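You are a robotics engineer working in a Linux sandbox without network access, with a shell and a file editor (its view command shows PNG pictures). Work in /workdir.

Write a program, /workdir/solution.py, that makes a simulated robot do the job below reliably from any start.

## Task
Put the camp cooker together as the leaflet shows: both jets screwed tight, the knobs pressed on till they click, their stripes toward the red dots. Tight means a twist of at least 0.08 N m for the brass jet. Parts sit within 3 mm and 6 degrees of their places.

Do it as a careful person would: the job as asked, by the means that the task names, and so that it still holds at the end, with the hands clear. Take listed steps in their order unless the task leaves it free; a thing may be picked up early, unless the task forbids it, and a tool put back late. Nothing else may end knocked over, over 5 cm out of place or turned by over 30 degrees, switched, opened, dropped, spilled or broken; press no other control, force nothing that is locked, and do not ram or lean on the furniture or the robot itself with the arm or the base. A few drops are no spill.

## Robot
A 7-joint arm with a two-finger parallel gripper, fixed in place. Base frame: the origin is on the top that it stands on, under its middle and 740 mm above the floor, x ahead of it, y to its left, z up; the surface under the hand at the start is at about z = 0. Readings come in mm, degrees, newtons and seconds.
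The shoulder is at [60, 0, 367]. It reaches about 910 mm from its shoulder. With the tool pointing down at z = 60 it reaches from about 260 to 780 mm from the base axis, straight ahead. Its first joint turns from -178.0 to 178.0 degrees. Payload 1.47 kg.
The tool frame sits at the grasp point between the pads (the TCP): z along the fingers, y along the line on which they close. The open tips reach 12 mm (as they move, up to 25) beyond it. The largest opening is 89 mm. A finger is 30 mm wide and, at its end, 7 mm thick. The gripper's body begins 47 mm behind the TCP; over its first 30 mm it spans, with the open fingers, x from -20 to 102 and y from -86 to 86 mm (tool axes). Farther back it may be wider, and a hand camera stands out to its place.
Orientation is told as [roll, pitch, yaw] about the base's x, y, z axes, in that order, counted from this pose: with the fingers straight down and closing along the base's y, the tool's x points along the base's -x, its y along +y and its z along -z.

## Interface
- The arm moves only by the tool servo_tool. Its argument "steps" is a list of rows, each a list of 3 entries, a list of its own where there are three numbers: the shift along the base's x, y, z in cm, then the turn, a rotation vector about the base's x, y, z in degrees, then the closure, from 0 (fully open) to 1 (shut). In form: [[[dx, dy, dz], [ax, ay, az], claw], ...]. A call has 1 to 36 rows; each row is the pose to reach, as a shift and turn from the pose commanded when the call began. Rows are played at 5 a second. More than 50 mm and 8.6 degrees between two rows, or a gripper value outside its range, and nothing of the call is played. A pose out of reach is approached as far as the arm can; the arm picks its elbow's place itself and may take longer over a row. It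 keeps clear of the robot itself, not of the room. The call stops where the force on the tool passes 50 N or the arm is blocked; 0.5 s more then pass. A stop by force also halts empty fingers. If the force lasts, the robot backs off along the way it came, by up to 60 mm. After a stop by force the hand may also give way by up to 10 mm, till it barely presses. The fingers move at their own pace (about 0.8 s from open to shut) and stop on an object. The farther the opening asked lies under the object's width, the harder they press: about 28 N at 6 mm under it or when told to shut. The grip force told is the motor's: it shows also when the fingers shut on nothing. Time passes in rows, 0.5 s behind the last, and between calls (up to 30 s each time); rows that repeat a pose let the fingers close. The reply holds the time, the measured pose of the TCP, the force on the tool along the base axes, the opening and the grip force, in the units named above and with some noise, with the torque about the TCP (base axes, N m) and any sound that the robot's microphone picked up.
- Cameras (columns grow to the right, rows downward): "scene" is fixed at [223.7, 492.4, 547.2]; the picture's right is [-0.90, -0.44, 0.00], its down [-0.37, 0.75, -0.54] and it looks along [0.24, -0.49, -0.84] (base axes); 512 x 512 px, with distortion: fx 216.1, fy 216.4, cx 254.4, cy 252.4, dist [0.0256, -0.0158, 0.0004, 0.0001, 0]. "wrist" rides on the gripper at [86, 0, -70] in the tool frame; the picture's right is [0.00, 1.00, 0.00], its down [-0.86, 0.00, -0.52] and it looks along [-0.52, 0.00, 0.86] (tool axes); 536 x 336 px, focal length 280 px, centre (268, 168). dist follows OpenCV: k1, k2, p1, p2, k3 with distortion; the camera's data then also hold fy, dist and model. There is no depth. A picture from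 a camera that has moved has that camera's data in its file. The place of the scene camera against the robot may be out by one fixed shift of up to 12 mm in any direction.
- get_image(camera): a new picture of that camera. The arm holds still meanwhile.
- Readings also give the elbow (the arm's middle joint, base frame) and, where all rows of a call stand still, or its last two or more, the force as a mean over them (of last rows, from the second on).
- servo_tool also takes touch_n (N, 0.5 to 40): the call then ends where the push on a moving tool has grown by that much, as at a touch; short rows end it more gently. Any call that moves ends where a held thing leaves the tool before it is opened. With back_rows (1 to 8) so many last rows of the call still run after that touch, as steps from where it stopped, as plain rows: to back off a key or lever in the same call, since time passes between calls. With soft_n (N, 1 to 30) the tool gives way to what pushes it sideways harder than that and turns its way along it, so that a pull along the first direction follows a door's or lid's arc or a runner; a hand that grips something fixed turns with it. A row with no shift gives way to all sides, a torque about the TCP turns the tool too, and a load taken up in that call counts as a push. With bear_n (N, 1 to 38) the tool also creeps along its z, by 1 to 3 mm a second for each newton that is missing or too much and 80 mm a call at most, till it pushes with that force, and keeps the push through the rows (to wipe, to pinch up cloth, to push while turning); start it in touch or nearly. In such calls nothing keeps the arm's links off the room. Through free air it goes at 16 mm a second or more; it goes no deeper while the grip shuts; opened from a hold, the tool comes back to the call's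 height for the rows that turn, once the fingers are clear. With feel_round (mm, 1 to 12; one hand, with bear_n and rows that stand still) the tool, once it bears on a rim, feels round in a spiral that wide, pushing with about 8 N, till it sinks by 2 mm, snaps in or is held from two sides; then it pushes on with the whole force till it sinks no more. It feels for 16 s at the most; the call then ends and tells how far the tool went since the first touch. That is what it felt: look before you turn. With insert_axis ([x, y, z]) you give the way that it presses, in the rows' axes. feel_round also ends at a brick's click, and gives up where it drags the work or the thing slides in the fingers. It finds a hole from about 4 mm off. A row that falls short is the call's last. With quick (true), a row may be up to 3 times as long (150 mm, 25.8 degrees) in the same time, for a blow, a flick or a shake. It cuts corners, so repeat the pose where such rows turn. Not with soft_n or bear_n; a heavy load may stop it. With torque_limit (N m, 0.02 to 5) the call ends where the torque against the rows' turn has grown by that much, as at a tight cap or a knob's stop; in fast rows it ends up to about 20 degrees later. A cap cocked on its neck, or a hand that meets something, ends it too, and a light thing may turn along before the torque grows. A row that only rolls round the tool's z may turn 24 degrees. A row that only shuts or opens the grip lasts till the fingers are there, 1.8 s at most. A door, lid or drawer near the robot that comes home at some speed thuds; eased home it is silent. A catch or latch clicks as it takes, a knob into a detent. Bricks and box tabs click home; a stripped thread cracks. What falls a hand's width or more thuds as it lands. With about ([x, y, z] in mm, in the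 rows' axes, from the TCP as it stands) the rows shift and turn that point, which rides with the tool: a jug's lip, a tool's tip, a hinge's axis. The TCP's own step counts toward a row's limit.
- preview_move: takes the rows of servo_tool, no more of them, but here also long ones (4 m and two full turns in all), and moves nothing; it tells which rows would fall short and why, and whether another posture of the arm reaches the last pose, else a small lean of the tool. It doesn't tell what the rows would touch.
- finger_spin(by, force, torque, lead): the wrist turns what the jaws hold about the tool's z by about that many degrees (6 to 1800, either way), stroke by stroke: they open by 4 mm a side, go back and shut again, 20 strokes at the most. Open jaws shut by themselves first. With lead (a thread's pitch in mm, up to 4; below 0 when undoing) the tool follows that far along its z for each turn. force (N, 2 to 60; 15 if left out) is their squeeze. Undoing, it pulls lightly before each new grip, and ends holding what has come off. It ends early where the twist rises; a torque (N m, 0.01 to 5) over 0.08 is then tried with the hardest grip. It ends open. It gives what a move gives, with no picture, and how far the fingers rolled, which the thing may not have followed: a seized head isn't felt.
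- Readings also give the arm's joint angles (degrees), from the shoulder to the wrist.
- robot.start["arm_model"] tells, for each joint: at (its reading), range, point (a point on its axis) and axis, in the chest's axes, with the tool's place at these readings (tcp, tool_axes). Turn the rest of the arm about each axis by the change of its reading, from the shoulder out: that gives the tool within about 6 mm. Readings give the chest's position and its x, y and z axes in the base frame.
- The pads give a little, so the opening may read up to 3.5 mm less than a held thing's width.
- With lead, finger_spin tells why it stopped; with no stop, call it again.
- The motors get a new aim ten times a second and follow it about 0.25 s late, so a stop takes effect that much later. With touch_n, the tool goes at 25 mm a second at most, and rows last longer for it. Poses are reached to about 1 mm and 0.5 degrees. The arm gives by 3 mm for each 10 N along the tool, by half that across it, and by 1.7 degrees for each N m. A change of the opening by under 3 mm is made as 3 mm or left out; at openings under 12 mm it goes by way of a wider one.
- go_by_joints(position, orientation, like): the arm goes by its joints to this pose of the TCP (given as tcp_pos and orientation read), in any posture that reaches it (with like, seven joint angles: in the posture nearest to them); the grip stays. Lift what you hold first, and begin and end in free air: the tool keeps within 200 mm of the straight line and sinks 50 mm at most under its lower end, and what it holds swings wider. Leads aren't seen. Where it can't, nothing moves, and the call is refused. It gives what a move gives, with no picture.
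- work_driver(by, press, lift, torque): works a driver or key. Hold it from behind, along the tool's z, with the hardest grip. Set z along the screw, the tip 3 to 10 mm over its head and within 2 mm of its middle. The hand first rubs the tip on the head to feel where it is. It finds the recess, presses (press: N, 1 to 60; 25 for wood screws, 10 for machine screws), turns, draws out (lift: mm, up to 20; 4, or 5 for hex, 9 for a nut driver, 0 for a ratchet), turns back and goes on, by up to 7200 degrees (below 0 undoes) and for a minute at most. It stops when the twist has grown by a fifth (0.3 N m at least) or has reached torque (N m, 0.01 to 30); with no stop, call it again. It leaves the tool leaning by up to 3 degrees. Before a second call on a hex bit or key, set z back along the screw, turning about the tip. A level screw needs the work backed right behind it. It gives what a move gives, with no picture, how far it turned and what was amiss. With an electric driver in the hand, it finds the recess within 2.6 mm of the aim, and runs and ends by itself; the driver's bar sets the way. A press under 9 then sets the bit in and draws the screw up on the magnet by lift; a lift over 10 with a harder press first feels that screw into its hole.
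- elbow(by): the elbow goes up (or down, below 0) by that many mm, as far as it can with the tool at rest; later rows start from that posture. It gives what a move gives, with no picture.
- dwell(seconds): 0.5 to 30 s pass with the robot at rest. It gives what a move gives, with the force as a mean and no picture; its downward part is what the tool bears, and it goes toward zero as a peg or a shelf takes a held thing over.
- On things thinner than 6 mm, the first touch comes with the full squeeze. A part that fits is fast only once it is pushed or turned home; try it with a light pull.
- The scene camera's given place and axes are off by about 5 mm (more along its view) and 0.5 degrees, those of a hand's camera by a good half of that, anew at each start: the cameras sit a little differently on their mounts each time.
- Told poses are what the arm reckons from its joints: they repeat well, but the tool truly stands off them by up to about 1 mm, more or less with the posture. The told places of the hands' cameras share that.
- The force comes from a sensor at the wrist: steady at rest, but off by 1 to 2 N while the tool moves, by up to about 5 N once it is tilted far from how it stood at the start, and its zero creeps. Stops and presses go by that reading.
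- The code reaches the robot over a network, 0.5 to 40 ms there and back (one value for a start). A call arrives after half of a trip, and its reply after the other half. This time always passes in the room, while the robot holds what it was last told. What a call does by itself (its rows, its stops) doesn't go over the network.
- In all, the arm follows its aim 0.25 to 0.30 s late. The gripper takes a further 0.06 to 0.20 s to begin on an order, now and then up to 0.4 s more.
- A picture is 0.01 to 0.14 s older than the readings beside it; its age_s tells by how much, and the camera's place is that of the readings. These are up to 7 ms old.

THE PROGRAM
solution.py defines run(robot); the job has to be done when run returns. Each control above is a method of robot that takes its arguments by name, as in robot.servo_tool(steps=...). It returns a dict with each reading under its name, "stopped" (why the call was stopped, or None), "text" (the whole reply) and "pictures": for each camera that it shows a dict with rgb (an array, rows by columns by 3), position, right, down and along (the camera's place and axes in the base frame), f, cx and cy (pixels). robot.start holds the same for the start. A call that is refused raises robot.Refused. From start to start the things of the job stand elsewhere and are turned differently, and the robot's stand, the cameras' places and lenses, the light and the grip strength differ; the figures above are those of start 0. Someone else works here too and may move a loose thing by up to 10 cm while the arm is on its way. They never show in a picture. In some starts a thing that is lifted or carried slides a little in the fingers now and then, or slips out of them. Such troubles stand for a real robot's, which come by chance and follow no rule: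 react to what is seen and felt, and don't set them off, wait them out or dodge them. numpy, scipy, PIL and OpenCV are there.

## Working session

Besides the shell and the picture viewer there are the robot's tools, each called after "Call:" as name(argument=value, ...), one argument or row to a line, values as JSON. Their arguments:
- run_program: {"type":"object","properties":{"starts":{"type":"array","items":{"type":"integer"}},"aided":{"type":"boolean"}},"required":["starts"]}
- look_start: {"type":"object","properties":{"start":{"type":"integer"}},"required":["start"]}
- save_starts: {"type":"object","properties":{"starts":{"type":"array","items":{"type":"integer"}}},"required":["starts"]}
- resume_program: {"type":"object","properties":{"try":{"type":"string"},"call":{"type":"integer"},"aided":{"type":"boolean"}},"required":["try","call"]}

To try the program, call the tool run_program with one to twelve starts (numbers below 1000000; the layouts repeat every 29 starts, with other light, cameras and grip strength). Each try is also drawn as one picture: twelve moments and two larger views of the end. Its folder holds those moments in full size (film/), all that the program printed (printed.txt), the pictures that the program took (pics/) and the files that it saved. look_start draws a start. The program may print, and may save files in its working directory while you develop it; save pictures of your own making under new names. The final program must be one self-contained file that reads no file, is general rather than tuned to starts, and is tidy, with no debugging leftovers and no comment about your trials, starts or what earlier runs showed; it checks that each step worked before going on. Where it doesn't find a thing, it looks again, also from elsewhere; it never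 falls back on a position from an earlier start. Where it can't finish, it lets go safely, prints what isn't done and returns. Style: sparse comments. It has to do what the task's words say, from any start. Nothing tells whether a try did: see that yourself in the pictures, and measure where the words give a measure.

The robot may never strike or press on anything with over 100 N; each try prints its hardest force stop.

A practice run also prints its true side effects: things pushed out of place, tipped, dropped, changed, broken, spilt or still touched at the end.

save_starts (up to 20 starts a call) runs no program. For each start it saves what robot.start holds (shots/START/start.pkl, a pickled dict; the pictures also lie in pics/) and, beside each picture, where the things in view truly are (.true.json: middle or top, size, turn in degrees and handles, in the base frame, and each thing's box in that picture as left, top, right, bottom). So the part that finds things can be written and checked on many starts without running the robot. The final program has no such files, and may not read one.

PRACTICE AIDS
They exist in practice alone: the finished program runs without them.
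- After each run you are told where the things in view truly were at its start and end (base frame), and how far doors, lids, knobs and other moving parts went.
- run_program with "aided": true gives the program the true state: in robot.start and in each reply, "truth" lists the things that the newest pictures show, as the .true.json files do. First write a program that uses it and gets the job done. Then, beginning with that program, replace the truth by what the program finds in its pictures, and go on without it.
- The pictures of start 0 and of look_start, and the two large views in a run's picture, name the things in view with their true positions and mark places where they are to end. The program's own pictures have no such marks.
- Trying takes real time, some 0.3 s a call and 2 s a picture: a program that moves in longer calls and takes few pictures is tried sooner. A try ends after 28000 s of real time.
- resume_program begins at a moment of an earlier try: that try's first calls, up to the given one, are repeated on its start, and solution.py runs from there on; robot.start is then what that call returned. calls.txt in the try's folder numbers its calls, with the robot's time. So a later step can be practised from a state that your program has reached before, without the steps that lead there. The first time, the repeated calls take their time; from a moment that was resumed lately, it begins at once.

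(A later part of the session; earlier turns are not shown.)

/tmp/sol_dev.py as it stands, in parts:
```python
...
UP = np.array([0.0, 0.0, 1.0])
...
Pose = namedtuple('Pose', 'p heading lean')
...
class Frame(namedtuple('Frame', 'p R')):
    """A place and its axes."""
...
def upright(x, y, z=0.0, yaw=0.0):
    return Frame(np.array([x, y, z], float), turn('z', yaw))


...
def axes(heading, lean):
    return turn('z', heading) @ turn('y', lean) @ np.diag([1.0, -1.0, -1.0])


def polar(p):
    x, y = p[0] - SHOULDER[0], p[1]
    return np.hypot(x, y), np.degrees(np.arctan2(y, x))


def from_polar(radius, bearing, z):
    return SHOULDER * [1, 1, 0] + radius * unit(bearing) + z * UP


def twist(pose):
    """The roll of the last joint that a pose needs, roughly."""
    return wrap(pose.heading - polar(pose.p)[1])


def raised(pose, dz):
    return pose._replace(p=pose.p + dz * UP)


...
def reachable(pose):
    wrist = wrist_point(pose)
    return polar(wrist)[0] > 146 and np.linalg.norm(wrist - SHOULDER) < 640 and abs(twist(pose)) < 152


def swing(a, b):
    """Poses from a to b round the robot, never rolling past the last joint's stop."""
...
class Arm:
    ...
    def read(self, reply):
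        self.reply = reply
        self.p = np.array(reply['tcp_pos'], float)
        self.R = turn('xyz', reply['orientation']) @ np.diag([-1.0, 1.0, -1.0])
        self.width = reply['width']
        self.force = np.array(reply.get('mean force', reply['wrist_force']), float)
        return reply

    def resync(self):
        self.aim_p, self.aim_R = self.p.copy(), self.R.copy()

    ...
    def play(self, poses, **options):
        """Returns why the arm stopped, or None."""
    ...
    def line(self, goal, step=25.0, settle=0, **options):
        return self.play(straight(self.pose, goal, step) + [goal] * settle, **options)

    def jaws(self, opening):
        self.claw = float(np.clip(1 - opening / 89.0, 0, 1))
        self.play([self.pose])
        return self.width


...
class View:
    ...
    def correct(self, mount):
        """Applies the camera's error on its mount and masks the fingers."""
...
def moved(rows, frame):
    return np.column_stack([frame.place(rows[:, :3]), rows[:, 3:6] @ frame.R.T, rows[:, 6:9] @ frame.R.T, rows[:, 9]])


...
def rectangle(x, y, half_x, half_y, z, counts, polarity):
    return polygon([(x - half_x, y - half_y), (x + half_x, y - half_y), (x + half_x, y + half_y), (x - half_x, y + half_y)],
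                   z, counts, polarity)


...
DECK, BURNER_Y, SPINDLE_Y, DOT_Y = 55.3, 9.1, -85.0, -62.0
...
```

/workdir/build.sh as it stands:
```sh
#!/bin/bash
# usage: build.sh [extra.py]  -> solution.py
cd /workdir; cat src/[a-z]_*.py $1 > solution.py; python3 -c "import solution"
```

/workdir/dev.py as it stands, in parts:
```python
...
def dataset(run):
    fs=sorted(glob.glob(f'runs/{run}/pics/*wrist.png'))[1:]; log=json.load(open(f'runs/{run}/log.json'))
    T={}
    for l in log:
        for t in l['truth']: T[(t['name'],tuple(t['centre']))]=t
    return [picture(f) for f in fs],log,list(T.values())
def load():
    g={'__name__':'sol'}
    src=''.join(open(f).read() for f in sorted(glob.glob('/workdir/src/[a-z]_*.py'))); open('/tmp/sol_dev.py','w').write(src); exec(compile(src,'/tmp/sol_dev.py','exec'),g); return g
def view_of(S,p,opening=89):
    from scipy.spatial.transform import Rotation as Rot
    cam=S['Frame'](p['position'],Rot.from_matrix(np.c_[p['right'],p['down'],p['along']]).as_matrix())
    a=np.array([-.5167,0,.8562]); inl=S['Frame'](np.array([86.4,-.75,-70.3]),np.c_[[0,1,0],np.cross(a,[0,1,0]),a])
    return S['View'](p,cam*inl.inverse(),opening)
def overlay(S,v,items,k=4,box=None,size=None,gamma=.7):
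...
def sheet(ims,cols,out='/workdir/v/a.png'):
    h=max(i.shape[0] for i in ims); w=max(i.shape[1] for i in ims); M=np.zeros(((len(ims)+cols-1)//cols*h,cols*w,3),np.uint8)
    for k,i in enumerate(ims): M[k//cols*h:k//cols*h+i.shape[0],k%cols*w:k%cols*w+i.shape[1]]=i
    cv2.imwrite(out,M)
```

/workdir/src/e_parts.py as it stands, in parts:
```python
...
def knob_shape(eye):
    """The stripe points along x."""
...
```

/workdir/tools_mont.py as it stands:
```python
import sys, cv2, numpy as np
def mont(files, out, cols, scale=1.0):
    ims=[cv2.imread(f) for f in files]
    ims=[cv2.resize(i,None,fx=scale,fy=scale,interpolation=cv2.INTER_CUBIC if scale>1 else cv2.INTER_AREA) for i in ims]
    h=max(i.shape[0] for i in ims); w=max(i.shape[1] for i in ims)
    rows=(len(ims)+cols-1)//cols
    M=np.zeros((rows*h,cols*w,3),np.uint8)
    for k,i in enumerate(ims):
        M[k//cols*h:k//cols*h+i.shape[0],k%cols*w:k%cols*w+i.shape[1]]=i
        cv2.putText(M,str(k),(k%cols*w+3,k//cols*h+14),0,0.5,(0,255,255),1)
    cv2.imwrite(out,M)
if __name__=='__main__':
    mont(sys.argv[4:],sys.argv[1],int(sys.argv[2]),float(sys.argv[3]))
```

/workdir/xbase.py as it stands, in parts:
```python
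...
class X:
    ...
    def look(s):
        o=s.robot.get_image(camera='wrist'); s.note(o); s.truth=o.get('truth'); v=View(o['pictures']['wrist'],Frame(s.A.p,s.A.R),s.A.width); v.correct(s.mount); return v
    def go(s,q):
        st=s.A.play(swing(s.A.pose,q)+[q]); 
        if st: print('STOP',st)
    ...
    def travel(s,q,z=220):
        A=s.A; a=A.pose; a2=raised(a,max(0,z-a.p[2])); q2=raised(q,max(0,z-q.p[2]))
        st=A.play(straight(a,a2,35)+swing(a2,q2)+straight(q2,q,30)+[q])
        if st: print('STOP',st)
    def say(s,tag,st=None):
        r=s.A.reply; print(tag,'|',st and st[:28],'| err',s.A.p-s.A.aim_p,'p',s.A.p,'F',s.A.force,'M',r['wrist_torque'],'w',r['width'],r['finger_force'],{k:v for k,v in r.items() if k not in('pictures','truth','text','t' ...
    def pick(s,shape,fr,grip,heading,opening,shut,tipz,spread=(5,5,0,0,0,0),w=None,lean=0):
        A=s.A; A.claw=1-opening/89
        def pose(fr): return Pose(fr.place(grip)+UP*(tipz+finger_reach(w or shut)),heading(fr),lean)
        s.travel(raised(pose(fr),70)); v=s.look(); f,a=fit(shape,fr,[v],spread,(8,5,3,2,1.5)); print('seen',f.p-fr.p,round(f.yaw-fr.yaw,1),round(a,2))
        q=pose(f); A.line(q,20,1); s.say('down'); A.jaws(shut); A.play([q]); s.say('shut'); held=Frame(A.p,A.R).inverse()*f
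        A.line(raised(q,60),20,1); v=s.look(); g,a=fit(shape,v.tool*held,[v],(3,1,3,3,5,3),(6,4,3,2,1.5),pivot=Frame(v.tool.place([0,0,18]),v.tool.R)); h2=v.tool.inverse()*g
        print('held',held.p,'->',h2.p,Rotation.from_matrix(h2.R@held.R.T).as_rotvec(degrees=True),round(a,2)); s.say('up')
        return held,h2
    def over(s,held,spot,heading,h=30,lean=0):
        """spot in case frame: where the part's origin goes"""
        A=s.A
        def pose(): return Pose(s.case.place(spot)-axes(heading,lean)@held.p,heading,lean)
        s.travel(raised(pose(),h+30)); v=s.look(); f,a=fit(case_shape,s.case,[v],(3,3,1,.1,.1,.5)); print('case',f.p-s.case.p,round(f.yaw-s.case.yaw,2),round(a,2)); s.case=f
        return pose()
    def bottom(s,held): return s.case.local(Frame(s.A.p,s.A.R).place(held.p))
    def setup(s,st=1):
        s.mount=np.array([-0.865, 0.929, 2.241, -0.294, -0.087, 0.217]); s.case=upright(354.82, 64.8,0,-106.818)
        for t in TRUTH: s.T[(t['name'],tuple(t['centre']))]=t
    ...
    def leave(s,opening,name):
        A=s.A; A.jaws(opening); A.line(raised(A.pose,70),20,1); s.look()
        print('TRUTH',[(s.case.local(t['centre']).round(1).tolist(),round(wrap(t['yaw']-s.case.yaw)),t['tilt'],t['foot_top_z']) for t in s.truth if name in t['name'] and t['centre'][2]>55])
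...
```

View /workdir/v/a.png

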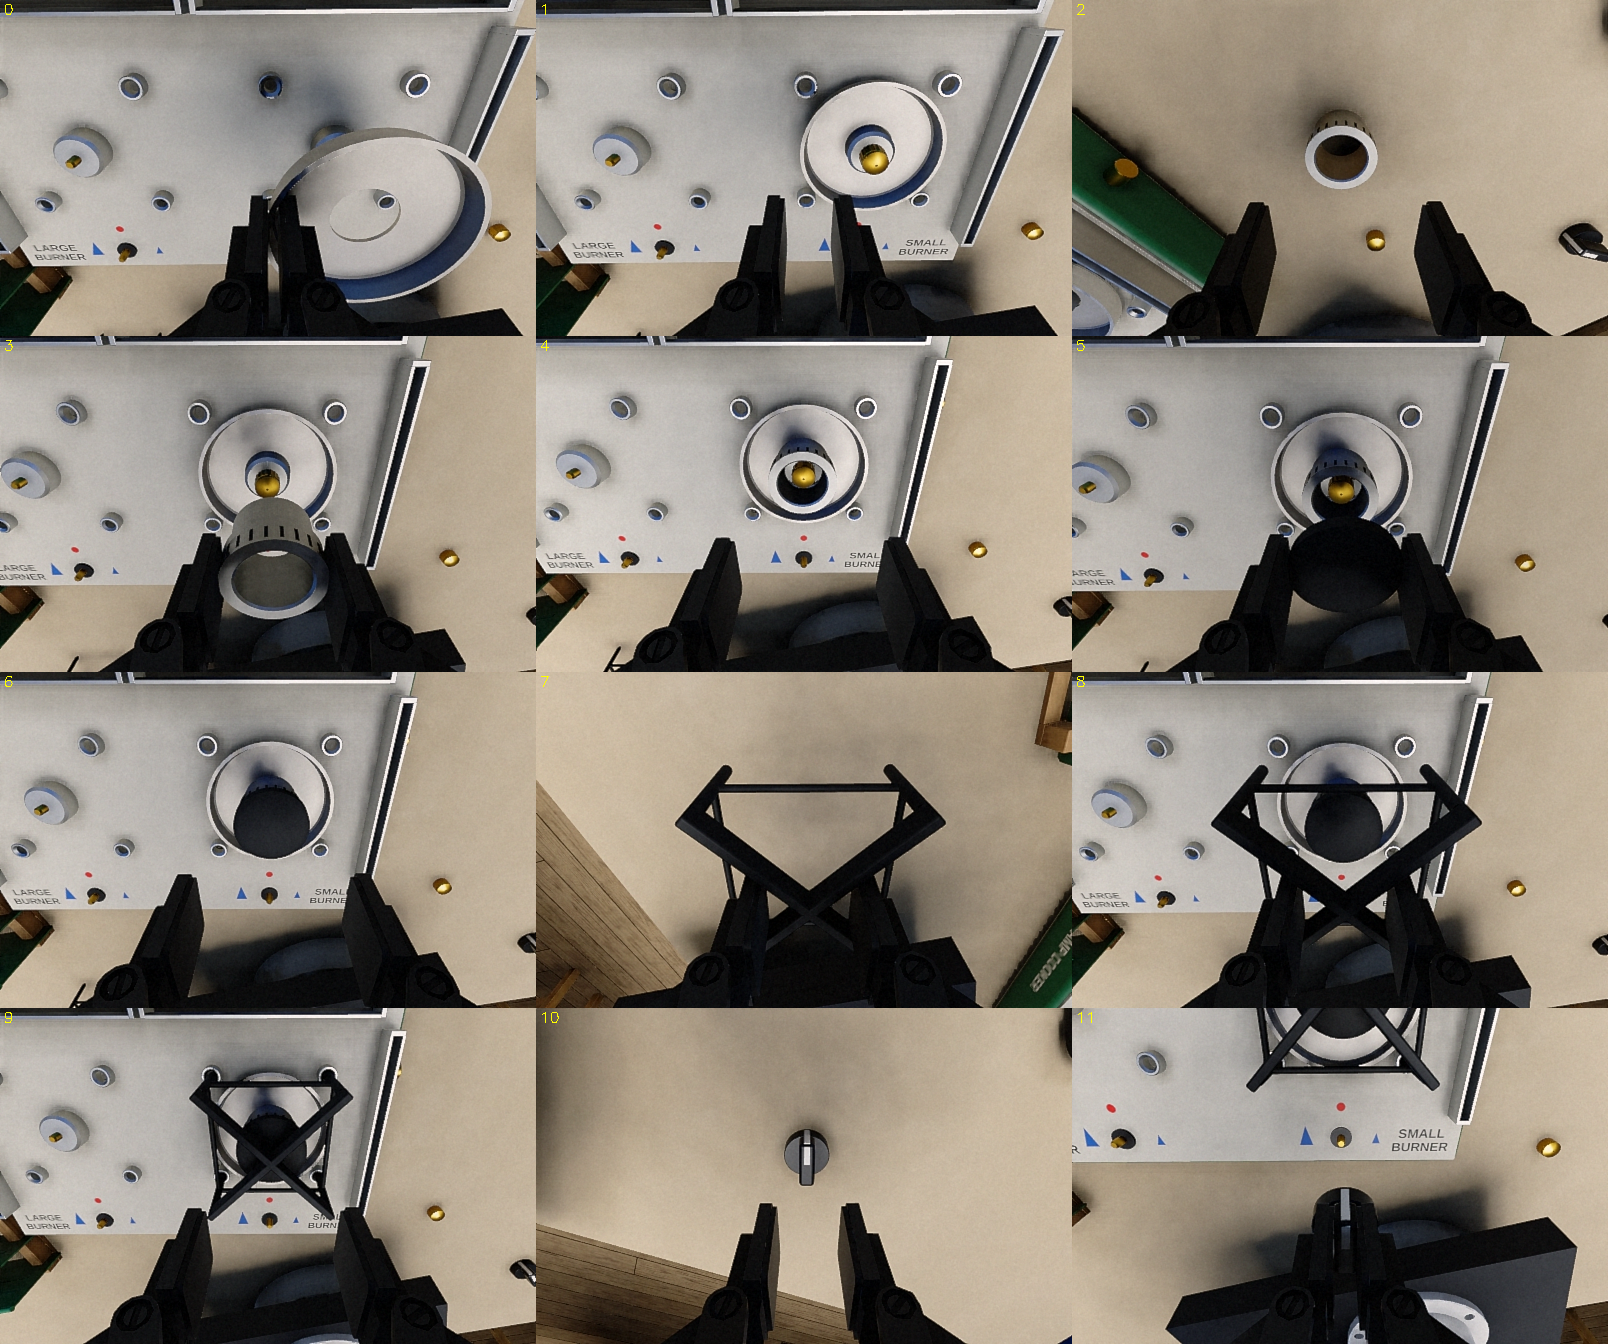

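```bash
cd /workdir && grep -n get_image runs/012_start1/calls.txt | sed -n '36,42p'; ls runs/012_start1/pics/*wrist.png | sed -n '20,21p'; cat > x4.py <<'E'
def run(robot):
    s=X(robot); s.setup(); A=s.A; A.claw=1-54/89; cy=s.case.yaw+90
    for fr,x,lean in ((upright(23,-282,0,24),80,9),(upright(540,-293,0,124),-80,0)):
        if x<0: fr=fr*upright(0,0,0,180); sh=lambda eye:moved(knob_shape(eye*[-1,-1,1]),upright(0,0,0,180))
        else: sh=knob_shape
        l=np.radians(lean)
        held,h2=s.pick(sh,fr,(25*np.sin(l),0,0),lambda f:f.yaw,26,0,11.5+15*np.sin(l)-25*(1-np.cos(l)),(5,5,0,0,0,3),w=10,lean=lean)
        held=Frame(held.p*[1,0,1],held.R)
        q=s.over(held,np.array([x,SPINDLE_Y,DECK]),cy,h=25,lean=lean); A.line(raised(q,16),20,2); print('above',s.bottom(held),reachable(q)); s.look()
        st=A.line(raised(q,-3),1.0,touch_n=3); s.say('touch',st); print('at',s.bottom(held))
        for n in range(8):
            A.line(raised(A.pose,-1.5),1,2); s.say('push'); print(s.bottom(held))
            if A.force[2]>33: break
        A.line(raised(A.pose,A.force[2]*.3),2,1); s.say('eased');print(s.bottom(held))
        s.look(); s.leave(26,'knob')
    fr=upright(244,368,0,86); A.claw=1-22/89; q=Pose(fr.p+UP*(91-22+25),86,0)
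    s.travel(raised(q,70),260); s.look(); A.line(q,20,1); s.look(); A.jaws(0); s.say('shield'); s.look(); A.line(raised(q,120),20,1); s.look(); s.say('up')
E
cat xbase.py x4.py > /tmp/x.py; ./build.sh /tmp/x.py
```

```text
99:99 268.6 s get_image
104:104 273.5 s get_image
106:106 280.2 s get_image
108:108 280.9 s get_image
114:114 289.4 s get_image
117:117 291.5 s get_image
119:119 292.3 s get_image
runs/012_start1/pics/117_wrist.png
runs/012_start1/pics/119_wrist.png
```

```bash
cd /workdir && ls runs/012_start1/pics/*wrist.png | xargs -n1 basename | tr '\n' ' '; sed -n '86,101p' runs/012_start1/calls.txt | tr '\n' ';'
```

```text
053_wrist.png 059_wrist.png 061_wrist.png 063_wrist.png 068_wrist.png 070_wrist.png 075_wrist.png 078_wrist.png 080_wrist.png 084_wrist.png 087_wrist.png 092_wrist.png 094_wrist.png 096_wrist.png 101_wrist.png 103_wrist.png 108_wrist.png 111_wrist.png 113_wrist.png 117_wrist.png 119_wrist.png 125_wrist.png 127_wrist.png 129_wrist.png 136_wrist.png 139_wrist.png 141_wrist.png 143_wrist.png 145_wrist.png 147_wrist.png 86 250.2 s servo_tool;87 250.9 s servo_tool;88 252.2 s servo_tool;89 252.2 s get_image;90 257.0 s servo_tool;91 257.0 s get_image;92 258.3 s servo_tool;93 258.3 s get_image;94 260.7 s servo_tool;95 261.8 s servo_tool;96 263.3 s servo_tool;97 263.3 s get_image;98 268.6 s servo_tool;99 268.6 s get_image;100 270.1 s servo_tool;101 271.3 s servo_tool;
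```

Call:
resume_program(
  try="012_start1",
  call=97,
  aided=true,
)

```text
start 1: the program ran to its end; ended at 332 s after 58 calls; force stops 0; side effects: none; picture: runs/013_start1/film.png
truly, at the start (base frame, mm): cooker case middle [351.0, 59.0, 39.0], turned -107.0 degrees; drip dish middle [312.0, 544.0, 7.0], turned 102.0 degrees; large burner ring middle [315.0, -477.0, 17.0], turned -54.0 degrees; large burner cap middle [165.0, -400.0, 8.0], turned -10.0 degrees; pan support middle [62.0, 320.0, 31.0], turned -16.0 degrees; drip dish middle [435.0, -272.0, 7.0], turned -112.0 degrees; small burner ring middle [247.0, -222.0, 17.0], turned 168.0 degrees; small burner cap middle [254.0, -380.0, 8.0], turned 148.0 degrees; pan support middle [450.0, -444.0, 31.0], turned 154.0 degrees; wind shield middle [244.0, 368.0, 49.0], turned -94.0 degrees; wind shield middle [286.0, 365.0, 49.0], turned -94.0 degrees; wind shield middle [328.0, 362.0, 49.0], turned -94.0 degrees; wind shield middle [370.0, 359.0, 49.0], turned -94.0 degrees; gas knob middle [23.0, -282.0, 13.0], turned -66.0 degrees; gas knob middle [540.0, -293.0, 13.0], turned 34.0 degrees; cooker leaflet middle [641.0, 11.0, 133.0], turned -89.0 degrees
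truly, at the end (base frame, mm): cooker case middle [351.0, 59.0, 39.0], turned -107.0 degrees; drip dish middle [312.0, 544.0, 7.0], turned 102.0 degrees; large burner ring middle [315.0, -477.0, 17.0], turned -54.0 degrees; large burner cap middle [165.0, -400.0, 8.0], turned -10.0 degrees; pan support middle [341.0, -14.0, 86.0], turned -107.0 degrees; drip dish middle [340.0, -14.0, 62.0], turned -95.0 degrees; small burner ring middle [340.0, -14.0, 74.0], turned -161.0 degrees; small burner cap middle [340.0, -15.0, 93.0], turned -167.0 degrees; pan support middle [450.0, -444.0, 31.0], turned 154.0 degrees; wind shield middle [244.0, 368.0, 49.0], turned -94.0 degrees; wind shield middle [286.0, 365.0, 49.0], turned -94.0 degrees; wind shield middle [328.0, 362.0, 49.0], turned -94.0 degrees; wind shield middle [370.0, 359.0, 49.0], turned -94.0 degrees; gas knob middle [251.0, 13.0, 71.0], turned -107.0 degrees; gas knob middle [341.0, 144.0, 66.0], turned 54.0 degrees; shield rack middle [306.0, 364.0, 13.0], turned -94.0 degrees
een [-1.15 -1.03  0.  ] 0.2 0.82
down | None | err [ 0.15 -0.37 -0.35] p [ 539.  -294.4   36. ] F [-0.1  0.   0.5] M [0.0, -0.01, 0.01] w 25.9 0.1 {}
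shut | None | err [ 0.15 -0.37 -0.35] p [ 539.  -294.4   36. ] F [-0.19 -0.03  0.59] M [0.01, -0.01, 0.01] w 10.0 28.3 {}
held [-0.26 -0.02 36.  ] -> [-0.18  0.35 36.08] [-1.29  3.65 -0.1 ] 0.58
up | None | err [ 0.45 -0.17 -0.05] p [ 539.3 -294.2   96.3] F [ 0.1 -0.3  0.5] M [0.05, 0.02, 0.01] w 10.0 27.7 {}
STOP fell short
case [ 0.13 -0.74 -0.35] -0.02 0.87
above [-80.21 -79.97 182.1 ] True
touch | fell short | err [0. 0. 0.] p [302.4 164.7 218.2] F [-0.1 -0.2  0.5] M [0.03, 0.0, 0.01] w 10.0 28.2 {'out of reach, approached as far as the arm can': "row 4 (row 4: the arm would meet the robot's body; short by 3.0 mm and 0.0 degrees)"}
at [-80.33 -79.91 182.1 ]
push | None | err [0.  0.  1.5] p [302.4 164.7 218.2] F [-0.12 -0.18  0.43] M [0.03, 0.0, 0.01] w 10.0 27.8 {}
[-80.33 -79.91 182.1 ]
push | None | err [0. 0. 3.] p [302.4 164.7 218.2] F [-0.13 -0.18  0.47] M [0.04, -0.02, 0.01] w 10.0 27.8 {}
[-80.33 -79.91 182.1 ]
push | None | err [0.  0.  4.5] p [302.4 164.7 218.2] F [-0.07 -0.19  0.5 ] M [0.03, 0.0, 0.01] w 10.0 28.2 {}
[-80.33 -79.91 182.1 ]
push | None | err [0. 0. 6.] p [302.4 164.7 218.2] F [-0.08 -0.17  0.52] M [0.04, -0.01, 0.01] w 10.0 28.0 {}
[-80.33 -79.91 182.1 ]
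push | None | err [0.  0.  7.5] p [302.4 164.7 218.2] F [-0.09 -0.17  0.53] M [0.03, 0.02, 0.01] w 10.0 27.7 {}
[-80.33 -79.91 182.1 ]
push | None | err [0. 0. 9.] p [302.4 164.7 218.2] F [-0.07 -0.17  0.49] M [0.04, 0.0, 0.01] w 10.0 27.4 {}
[-80.33 -79.91 182.1 ]
push | None | err [ 0.   0.  10.5] p [302.4 164.7 218.2] F [-0.12 -0.17  0.54] M [0.04, 0.0, 0.01] w 10.0 27.7 {}
[-80.33 -79.91 182.1 ]
push | None | err [ 0.  0. 12.] p [302.4 164.7 218.2] F [-0.12 -0.18  0.54] M [0.03, 0.01, 0.01] w 10.0 27.9 {}
[-80.33 -79.91 182.1 ]
eased | None | err [ 0.    0.   11.84] p [302.4 164.7 218.2] F [-0.1 -0.1  0.4] M [0.02, 0.01, 0.01] w 10.0 28.0 {}
[-80.33 -79.91 182.1 ]
TRUTH [([79.8, -84.7, 71.0], 0, 0, [58.0, 83.0]), ([-71.6, -36.6, 65.9], 161, 125, [47.0, 86.0])]
STOP fell short
shield | None | err [-0.1  0.   0. ] p [257.2 346.1 272.2] F [-0.1  0.   0.5] M [0.01, -0.01, 0.02] w 0.0 22.1 {}
up | None | err [0. 0. 0.] p [257.2 346.1 272.2] F [-0.2  0.2  0.6] M [-0.03, -0.03, 0.02] w 0.0 22.6 {'out of reach, approached as far as the arm can': "row 1 (row 1: the arm would meet the robot's body; short by 16.0 mm and 3.0 degrees)"}
```

```bash
cd /workdir && head -40 runs/013_start1/printed.txt | grep -v '^down\|^up' | cut -c1-230; ls runs/013_start1/pics/*wrist.png | wc -l; python3 tools_mont.py v/a.png 3 1 $(ls runs/013_start1/pics/*wrist.png | tail -n 16 | sed -n '2p;4,6p;10,16p')
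```

```text
seen [-0.9  -0.18  0.  ] 1.0 0.89
shut | None | err [ 0.35 -0.27  0.31] p [  26.  -280.8   38.7] F [ 0.17 -0.41  0.58] M [0.09, 0.03, -0.02] w 10.0 28.0 {}
held [ 1.92 -0.47 38.87] -> [ 0.7   0.63 40.72] [-0.83  0.35  0.22] 0.62
STOP fell short
case [0.27 0.82 0.39] -0.03 0.88
above [ 80.86 -84.69 159.74] True
touch | fell short | err [0. 0. 0.] p [254.2  11.4 197.6] F [ 0.2  0.2 -0.1] M [-0.04, 0.04, 0.03] w 10.0 28.3 {'out of reach, approached as far as the arm can': "row 5 (row 5: the arm would meet the robot's body; short by 3.0 mm 
at [ 80.99 -84.89 158.54]
push | None | err [0.1 0.1 1.5] p [254.3  11.5 197.6] F [ 0.19  0.14 -0.09] M [-0.05, 0.04, 0.03] w 10.0 28.3 {}
[ 80.87 -84.82 158.54]
push | None | err [0.1 0.1 3. ] p [254.3  11.5 197.6] F [ 0.2   0.13 -0.09] M [-0.01, 0.04, 0.02] w 10.0 27.6 {}
[ 80.87 -84.82 158.54]
push | None | err [0.  0.1 4.5] p [254.2  11.5 197.6] F [ 0.2   0.13 -0.08] M [-0.01, 0.04, 0.02] w 10.0 27.8 {}
[ 80.9  -84.92 158.54]
push | None | err [0.  0.1 6. ] p [254.2  11.5 197.6] F [ 0.2   0.15 -0.11] M [-0.03, 0.04, 0.02] w 10.0 27.3 {}
[ 80.9  -84.92 158.54]
push | None | err [0.  0.1 7.5] p [254.2  11.5 197.6] F [ 0.19  0.14 -0.09] M [-0.01, 0.03, 0.02] w 10.0 27.8 {}
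[ 80.9  -84.92 158.54]
push | None | err [0.1 0.1 9. ] p [254.3  11.5 197.6] F [ 0.22  0.15 -0.08] M [-0.02, 0.04, 0.02] w 10.0 27.9 {}
[ 80.87 -84.82 158.54]
push | None | err [ 0.1  0.1 10.5] p [254.3  11.5 197.6] F [ 0.21  0.17 -0.09] M [-0.05, 0.04, 0.03] w 10.0 27.9 {}
[ 80.87 -84.82 158.54]
push | None | err [0. 0. 0.] p [254.2  11.5 197.6] F [ 0.18  0.16 -0.05] M [-0.02, 0.04, 0.02] w 10.0 28.0 {}
[ 80.9  -84.92 158.54]
eased | None | err [0.1  0.   0.01] p [254.3  11.5 197.6] F [ 0.2  0.1 -0.1] M [-0.02, 0.04, 0.02] w 10.0 27.8 {}
[ 80.87 -84.82 158.54]
TRUTH [([80.5, -84.4, 70.6], 0, 0, [58.0, 83.0])]
seen [-1.15 -1.03  0.  ] 0.2 0.82
shut | None | err [ 0.15 -0.37 -0.35] p [ 539.  -294.4   36. ] F [-0.19 -0.03  0.59] M [0.01, -0.01, 0.01] w 10.0 28.3 {}
held [-0.26 -0.02 36.  ] -> [-0.18  0.35 36.08] [-1.29  3.65 -0.1 ] 0.58
STOP fell short
case [ 0.13 -0.74 -0.35] -0.02 0.87
above [-80.21 -79.97 182.1 ] True
touch | fell short | err [0. 0. 0.] p [302.4 164.7 218.2] F [-0.1 -0.2  0.5] M [0.03, 0.0, 0.01] w 10.0 28.2 {'out of reach, approached as far as the arm can': "row 4 (row 4: the arm would meet the robot's body; short by 3.0 mm an
at [-80.33 -79.91 182.1 ]
push | None | err [0.  0.  1.5] p [302.4 164.7 218.2] F [-0.12 -0.18  0.43] M [0.03, 0.0, 0.01] w 10.0 27.8 {}
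17
```

View /workdir/v/a.png

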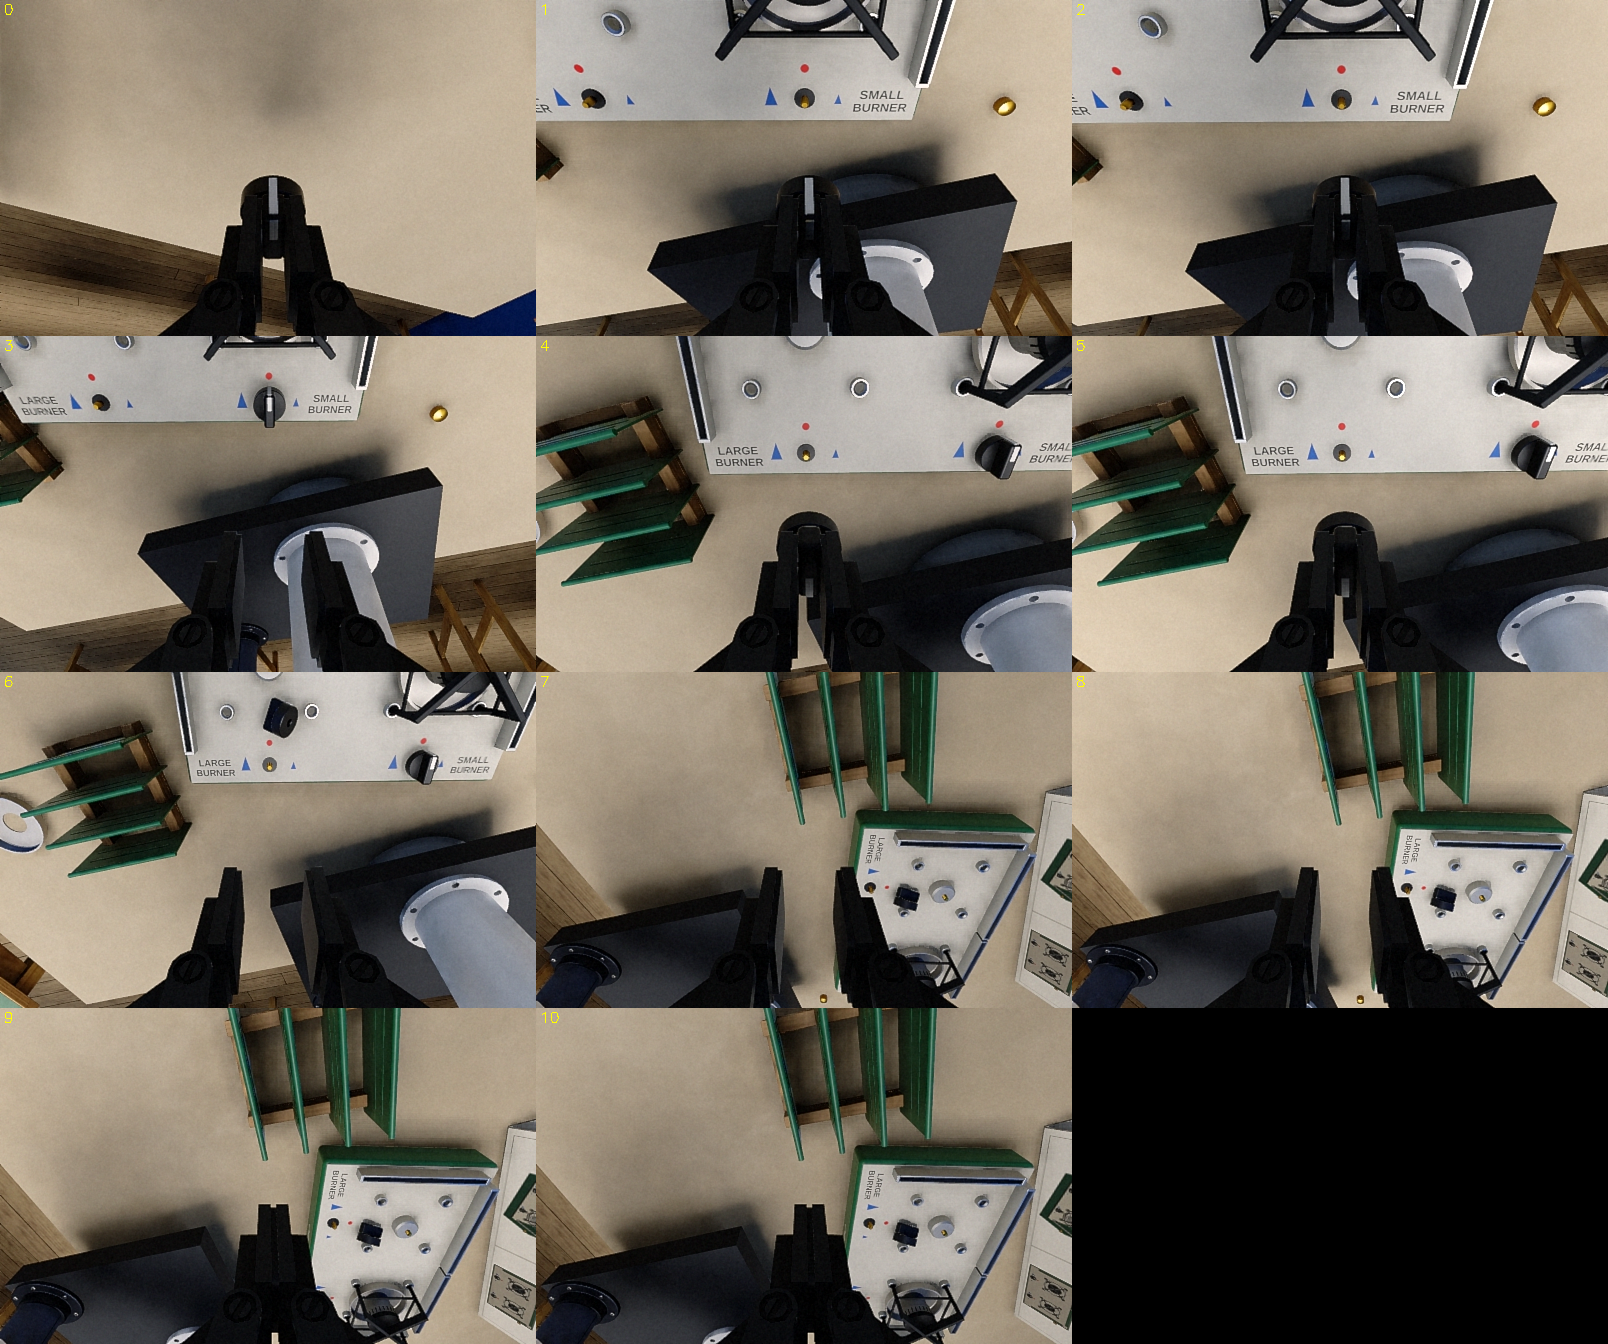

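```bash
cd /workdir && sed -n '88,112p' runs/013_start1/calls.txt | tr '\n' ';'; cat > x5.py <<'E'
def run(robot):
    s=X(robot); s.setup(); A=s.A; A.claw=1-54/89; cy=s.case.yaw+90
    def j(t): print(t,A.p,A.reply['joint angles'],A.reply['elbow'])
    j('start'); fr=upright(23,-282,0,24)
    a=A.pose; a2=raised(a,20); q=Pose(np.array([26,-281,220.]),24,9)
    for k,p in enumerate(swing(a2,q)):
        A.play([p])
        if k%4==0: j('out')
    j('at'); q2=Pose(np.array([252,12,220.]),cy,9)
    for k,p in enumerate(swing(q,q2)):
        A.play([p])
        if k%4==0: j('back')
    j('end')
E
cat xbase.py x5.py > /tmp/x.py; ./build.sh /tmp/x.py; cat ik.py
```

```text
88 251.8 s servo_tool;89 251.8 s get_image;90 256.5 s servo_tool;91 256.5 s get_image;92 257.9 s servo_tool;93 257.9 s get_image;94 260.4 s servo_tool;95 261.5 s servo_tool;96 263.1 s servo_tool;97 263.1 s get_image;98 268.2 s servo_tool;99 268.2 s get_image;100 269.7 s servo_tool;101 271.0 s servo_tool;102 271.8 s servo_tool;103 273.3 s servo_tool;104 273.3 s get_image;105 278.4 s servo_tool;106 278.4 s get_image;107 279.2 s servo_tool;108 279.2 s get_image;109 280.7 s servo_tool;110 282.0 s servo_tool;111 283.4 s servo_tool;112 284.7 s servo_tool;import numpy as np
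from scipy.spatial.transform import Rotation as Rot
S=np.array([60,0,367.]); LIM=np.array([[-175,175],[-116,118],[-175,175],[-3,181],[-175,175],[-95,178],[-175,175]])
def Rz(a): c,s=np.cos(a),np.sin(a); return np.array([[c,-s,0],[s,c,0],[0,0,1]])
def Ry(a): c,s=np.cos(a),np.sin(a); return np.array([[c,0,s],[0,1,0],[-s,0,c]])
UP=np.array([52.5,0,293.]); FO=np.array([-77.5,0,342.5]); HA=np.array([-76,0,246.8]); T0=np.diag([-1.,-1,1])
def fk(q):
    q=np.radians(q); A=Rz(q[0])@Ry(q[1])@Rz(q[2]); E=S+A@UP; B=A@Ry(q[3]); W=E+B@FO; C=B@Rz(q[4])@Ry(q[5])
    return W+C@HA, C@Rz(q[6])@T0, E, W
def wrap(a): return (a+180)%360-180
def ik(p,R,q7):
    C=R@T0@Rz(-np.radians(q7)); W=p-C@HA; d=W-S; L=np.linalg.norm(d); out=[]
    a,b=np.linalg.norm(UP),np.linalg.norm(FO); c=(L*L-a*a-b*b)/(2*a*b)
    if abs(c)>1: return out
    q4=np.arccos(c)+np.arctan2(UP[0],UP[2])-np.arctan2(FO[0],FO[2])
    v=Ry(-q4)@UP+FO; e=C.T@d; h=np.hypot(e[0],e[2])
    if abs(v[2])>h: return out
    for sg in (1,-1):
        q6=sg*np.arccos(v[2]/h)-np.arctan2(e[0],e[2]); f=Ry(q6)@e
        q5=np.arctan2(v[1],v[0])-np.arctan2(f[1],f[0])
        A=C@Ry(-q6)@Rz(-q5)@Ry(-q4)
        for s2 in (1,-1):
            q2=s2*np.arccos(np.clip(A[2,2],-1,1)); q1=np.arctan2(s2*A[1,2],s2*A[0,2]); q3=np.arctan2(s2*A[2,1],-s2*A[2,0])
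            q=wrap(np.degrees([q1,q2,q3,q4,q5,q6,0])); q[6]=q7; q[3]=np.degrees(q4)
            out.append(q)
    return out
```

Call:
resume_program(
  try="012_start1",
  call=97,
)

```text
start 1: the program ran to its end; ended at 285 s after 28 calls; force stops 0; side effects: none; picture: runs/014_start1/film.png
truly, at the start (base frame, mm): cooker case middle [351.0, 59.0, 39.0], turned -107.0 degrees; drip dish middle [312.0, 544.0, 7.0], turned 102.0 degrees; large burner ring middle [315.0, -477.0, 17.0], turned -54.0 degrees; large burner cap middle [165.0, -400.0, 8.0], turned -10.0 degrees; pan support middle [62.0, 320.0, 31.0], turned -16.0 degrees; drip dish middle [435.0, -272.0, 7.0], turned -112.0 degrees; small burner ring middle [247.0, -222.0, 17.0], turned 168.0 degrees; small burner cap middle [254.0, -380.0, 8.0], turned 148.0 degrees; pan support middle [450.0, -444.0, 31.0], turned 154.0 degrees; wind shield middle [244.0, 368.0, 49.0], turned -94.0 degrees; wind shield middle [286.0, 365.0, 49.0], turned -94.0 degrees; wind shield middle [328.0, 362.0, 49.0], turned -94.0 degrees; wind shield middle [370.0, 359.0, 49.0], turned -94.0 degrees; gas knob middle [23.0, -282.0, 13.0], turned -66.0 degrees; gas knob middle [540.0, -293.0, 13.0], turned 34.0 degrees; cooker leaflet middle [641.0, 11.0, 133.0], turned -89.0 degrees
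truly, at the end (base frame, mm): cooker case middle [351.0, 59.0, 39.0], turned -107.0 degrees; drip dish middle [312.0, 544.0, 7.0], turned 102.0 degrees; large burner ring middle [315.0, -477.0, 17.0], turned -54.0 degrees; pan support middle [341.0, -14.0, 86.0], turned -107.0 degrees; drip dish middle [340.0, -14.0, 62.0], turned -95.0 degrees; small burner ring middle [340.0, -14.0, 74.0], turned -161.0 degrees; small burner cap middle [340.0, -15.0, 93.0], turned -167.0 degrees; pan support middle [450.0, -444.0, 31.0], turned 154.0 degrees; wind shield middle [244.0, 368.0, 49.0], turned -94.0 degrees; wind shield middle [286.0, 365.0, 49.0], turned -94.0 degrees; wind shield middle [328.0, 362.0, 49.0], turned -94.0 degrees; wind shield middle [370.0, 359.0, 49.0], turned -94.0 degrees; brass jet middle [161.0, -166.0, 7.0], turned -71.0 degrees; gas knob middle [23.0, -282.0, 13.0], turned -66.0 degrees; gas knob middle [540.0, -293.0, 13.0], turned 34.0 degrees; cooker leaflet middle [641.0, 11.0, 133.0], turned -89.0 degrees
start [339.6 -14.3 204.8] [-4.3, -26.5, 1.3, 164.1, 1.3, 42.4, 12.7] [-23.0, 6.9, 653.0]
out [335.9 -49.8 224.6] [-7.2, -29.0, -3.4, 161.9, -1.9, 47.8, 4.6] [-36.3, 9.0, 649.1]
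out [ 278.4 -177.5  222.7] [-18.5, -28.4, -20.4, 160.1, -14.8, 50.3, -25.5] [-37.1, 13.0, 647.9]
out [ 165.5 -262.2  221.3] [-30.8, -32.5, -35.1, 160.1, -30.1, 53.2, -53.4] [-59.9, 36.0, 636.9]
out [  26.4 -280.6  218.8] [-82.1, -32.0, -11.5, 165.7, -20.4, 43.6, -101.7] [34.0, 109.0, 643.2]
at [  26.4 -280.6  218.8] [-82.1, -32.0, -11.5, 165.7, -20.4, 43.6, -101.7] [34.0, 109.0, 643.2]
back [  59.2 -277.   218.9] [-78.6, -32.1, -7.1, 165.8, -17.7, 44.9, -93.7] [31.9, 108.0, 643.0]
back [ 173.6 -225.8  219.9] [-66.3, -33.7, 10.2, 165.4, -3.8, 51.0, -66.0] [20.0, 113.0, 639.0]
back [ 244.  -136.7  219.8] [-54.6, -37.8, 24.2, 165.4, 10.6, 57.8, -42.1] [-4.9, 127.9, 628.0]
back [261.3 -34.8 218.8] [-22.3, -41.6, 13.9, 168.3, 9.8, 61.7, -6.6] [-80.0, 71.0, 619.9]
end [252.2  12.  219. ] [-14.9, -46.6, 17.8, 170.3, 16.0, 64.6, 5.0] [-108.0, 61.0, 604.9]
```

```bash
cd /workdir
cat > x6.py <<'E'
def run(robot):
    s=X(robot); s.setup(); A=s.A; A.claw=1-54/89
    def j(t): print(t,round(A.reply['t'],1),A.p,A.reply['joint angles'],A.reply['elbow'],'post',np.hypot(A.reply['elbow'][0]+110,A.reply['elbow'][1]-160).round())
    def gbj(q):
        b=polar(q.p)[1]; o=A.read(robot.go_by_joints(position=q.p.tolist(),orientation=Rotation.from_matrix(axes(q.heading,q.lean)@np.diag([-1,1,-1])).as_euler('xyz',degrees=True).tolist(),like=[b,-20,0,150,0,45,-twist(q)])); A.resync(); return o
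    s.go(Pose(from_polar(330,-90,230),30,0)); j('swing')
    o=A.read(robot.elbow(by=100)); j('elbow'); print(o['text'][-120:])
    s.go(Pose(from_polar(330,70,230),-50,0)); j('swing')
    o=A.read(robot.elbow(by=100)); j('elbow')
    o=gbj(Pose(from_polar(330,-80,230),50,0)); j('gbj'); print(o['text'][-160:])
    for b in (-90,-70,-45,-20,0):
        gbj(Pose(from_polar(330,b,200),b,0)); j('gbj')
        A.line(Pose(from_polar(235,b,150),b,0),30)
        for z in range(160,400,10):
            st=A.line(Pose(from_polar(235,b,z),b,0),10)
            if st or 'reach' in A.reply['text']: break
        j('lim%d'%b); A.line(Pose(from_polar(330,b,200),b,0),30)
E
cat xbase.py x6.py > /tmp/x.py; ./build.sh /tmp/x.py
```

```text
(no output)
```

Call:
resume_program(
  try="012_start1",
  call=97,
)

```text
start 1: the program ran to its end; ended at 416 s after 135 calls; force stops 0; side effects: none; picture: runs/015_start1/film.png
truly, at the start (base frame, mm): cooker case middle [351.0, 59.0, 39.0], turned -107.0 degrees; drip dish middle [312.0, 544.0, 7.0], turned 102.0 degrees; large burner ring middle [315.0, -477.0, 17.0], turned -54.0 degrees; large burner cap middle [165.0, -400.0, 8.0], turned -10.0 degrees; pan support middle [62.0, 320.0, 31.0], turned -16.0 degrees; drip dish middle [435.0, -272.0, 7.0], turned -112.0 degrees; small burner ring middle [247.0, -222.0, 17.0], turned 168.0 degrees; small burner cap middle [254.0, -380.0, 8.0], turned 148.0 degrees; pan support middle [450.0, -444.0, 31.0], turned 154.0 degrees; wind shield middle [244.0, 368.0, 49.0], turned -94.0 degrees; wind shield middle [286.0, 365.0, 49.0], turned -94.0 degrees; wind shield middle [328.0, 362.0, 49.0], turned -94.0 degrees; wind shield middle [370.0, 359.0, 49.0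], turned -94.0 degrees; gas knob middle [23.0, -282.0, 13.0], turned -66.0 degrees; gas knob middle [540.0, -293.0, 13.0], turned 34.0 degrees; cooker leaflet middle [641.0, 11.0, 133.0], turned -89.0 degrees
truly, at the end (base frame, mm): cooker case middle [351.0, 59.0, 39.0], turned -107.0 degrees; drip dish middle [312.0, 544.0, 7.0], turned 102.0 degrees; large burner ring middle [315.0, -477.0, 17.0], turned -54.0 degrees; large burner cap middle [165.0, -400.0, 8.0], turned -10.0 degrees; pan support middle [341.0, -14.0, 86.0], turned -107.0 degrees; drip dish middle [340.0, -14.0, 62.0], turned -95.0 degrees; small burner ring middle [340.0, -14.0, 74.0], turned -161.0 degrees; small burner cap middle [340.0, -15.0, 93.0], turned -167.0 degrees; pan support middle [450.0, -444.0, 31.0], turned 154.0 degrees; wind shield middle [244.0, 368.0, 49.0], turned -94.0 degrees; wind shield middle [286.0, 365.0, 49.0], turned -94.0 degrees; wind shield middle [328.0, 362.0, 49.0], turned -94.0 degrees; wind shield middle [370.0, 359.0, 49.0], turned -94.0 degrees; gas knob middle [23.0, -282.0, 13.0], turned -66.0 degrees; cooker leaflet middle [641.0, 11.0, 133.0], turned -89.0 degrees; shield rack middle [306.0, 364.0, 13.0], turned -94.0 degrees
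swing 266.8 [  60.2 -330.4  230.1] [-35.0, -31.9, -55.3, 151.6, -32.7, 52.4, -94.6] [-71.3, 39.0, 632.1] post 127.0
elbow 268.0 [  60.4 -330.4  230. ] [-63.7, -21.0, -27.0, 153.1, -12.5, 46.2, -110.4] [11.9, 44.0, 657.1] post 168.0
 as the arm can: row 1
chest position: [0.2, 0.0, 367.0]
chest axes: [[1.0, 0.0, 0.0], [0.0, 1.0, 0.0], [0.0, 0.0, 1.0]]
swing 274.4 [173.  309.3 229.7] [13.6, -32.3, 56.4, 151.3, 33.5, 53.4, 93.6] [-79.1, 11.0, 630.0] post 152.0
elbow 275.6 [172.9 309.5 230.1] [34.7, -22.6, 35.8, 152.5, 17.5, 47.9, 106.1] [-17.9, -17.1, 654.0] post 200.0
gbj 280.9 [ 117.  -324.5  230.5] [-76.7, -19.0, -3.4, 153.3, -1.7, 45.6, -128.6] [46.0, 44.0, 661.2] post 194.0
0, -3.4, 153.3, -1.7, 45.6, -128.6]
elbow: [46.0, 44.0, 661.2]
chest position: [0.2, 0.0, 367.0]
chest axes: [[1.0, 0.0, 0.0], [0.0, 1.0, 0.0], [0.0, 0.0, 1.0]]
gbj 284.1 [  60.1 -329.8  199.9] [-90.0, -14.4, -0.1, 155.3, 0.2, 39.1, -0.2] [60.1, 22.0, 664.1] post 219.0
lim-90 302.8 [  59.8 -235.1  330.3] [-88.9, -50.1, -0.8, 155.8, -0.9, 74.4, 0.9] [55.1, 191.0, 595.1] post 168.0
gbj 306.3 [ 172.9 -310.2  200.2] [-74.6, -14.3, 4.8, 155.1, 1.7, 39.3, -1.0] [58.0, 21.9, 663.9] post 217.0
lim-70 330.9 [ 140.5 -220.5  390.2] [-86.3, -51.1, 10.7, 145.8, 8.5, 84.7, -10.6] [57.0, 195.9, 590.9] post 171.0
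gbj 334.8 [ 293.4 -233.4  200.6] [-40.5, -14.3, -4.7, 155.1, -1.7, 39.5, 1.2] [40.9, 11.2, 664.0] post 212.0
lim-45 358.6 [ 226.1 -166.2  389.3] [-21.3, -52.5, -15.4, 145.8, -12.4, 85.6, 15.2] [-133.0, 60.1, 586.1] post 103.0
gbj 362.1 [ 370.3 -112.6  199.8] [-15.4, -14.4, -4.7, 155.4, -2.0, 39.0, 1.7] [37.0, 2.0, 664.0] post 216.0
lim-20 385.6 [280.6 -81.1 390.2] [-15.9, -49.8, -2.9, 145.9, -2.2, 83.9, 2.2] [-123.0, 50.1, 596.1] post 111.0
gbj 389.4 [390.1  -1.3 200.3] [-3.4, -14.4, 3.4, 155.2, 1.4, 39.2, -1.0] [38.0, 3.9, 663.9] post 215.0
lim0 413.6 [295.5   1.1 389.4] [-2.3, -49.7, 1.7, 145.9, 1.3, 83.8, -1.6] [-129.0, 9.2, 597.0] post 152.0
```

```bash
cd /workdir && cat > t_plate.py <<'E'
from dev import *
import pickle
S=load(); globals().update({k:v for k,v in S.items() if k[0]!='_'}); cal=pickle.load(open('cal.pkl','rb'))
ims=[]
def box(eye):
    return np.vstack([rectangle(-5,50,145,150,z,[25,25],1) for z in (Z0,Z1)])
Z0,Z1=float(sys.argv[1]),float(sys.argv[2])
for st in (1,5,7):
    P,log,T=dataset(f'009_start{st}')
    for i in (5,7,9):
        v=view_of(S,P[i]); v.correct(cal[f'009_start{st}'][0]); ims.append(overlay(S,v,[(box,upright(0,0))],1.6,(100,180,436,336),gamma=.5))
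sheet(ims,3)
E
python3 t_plate.py 75 100
```

```text
(no output)
```

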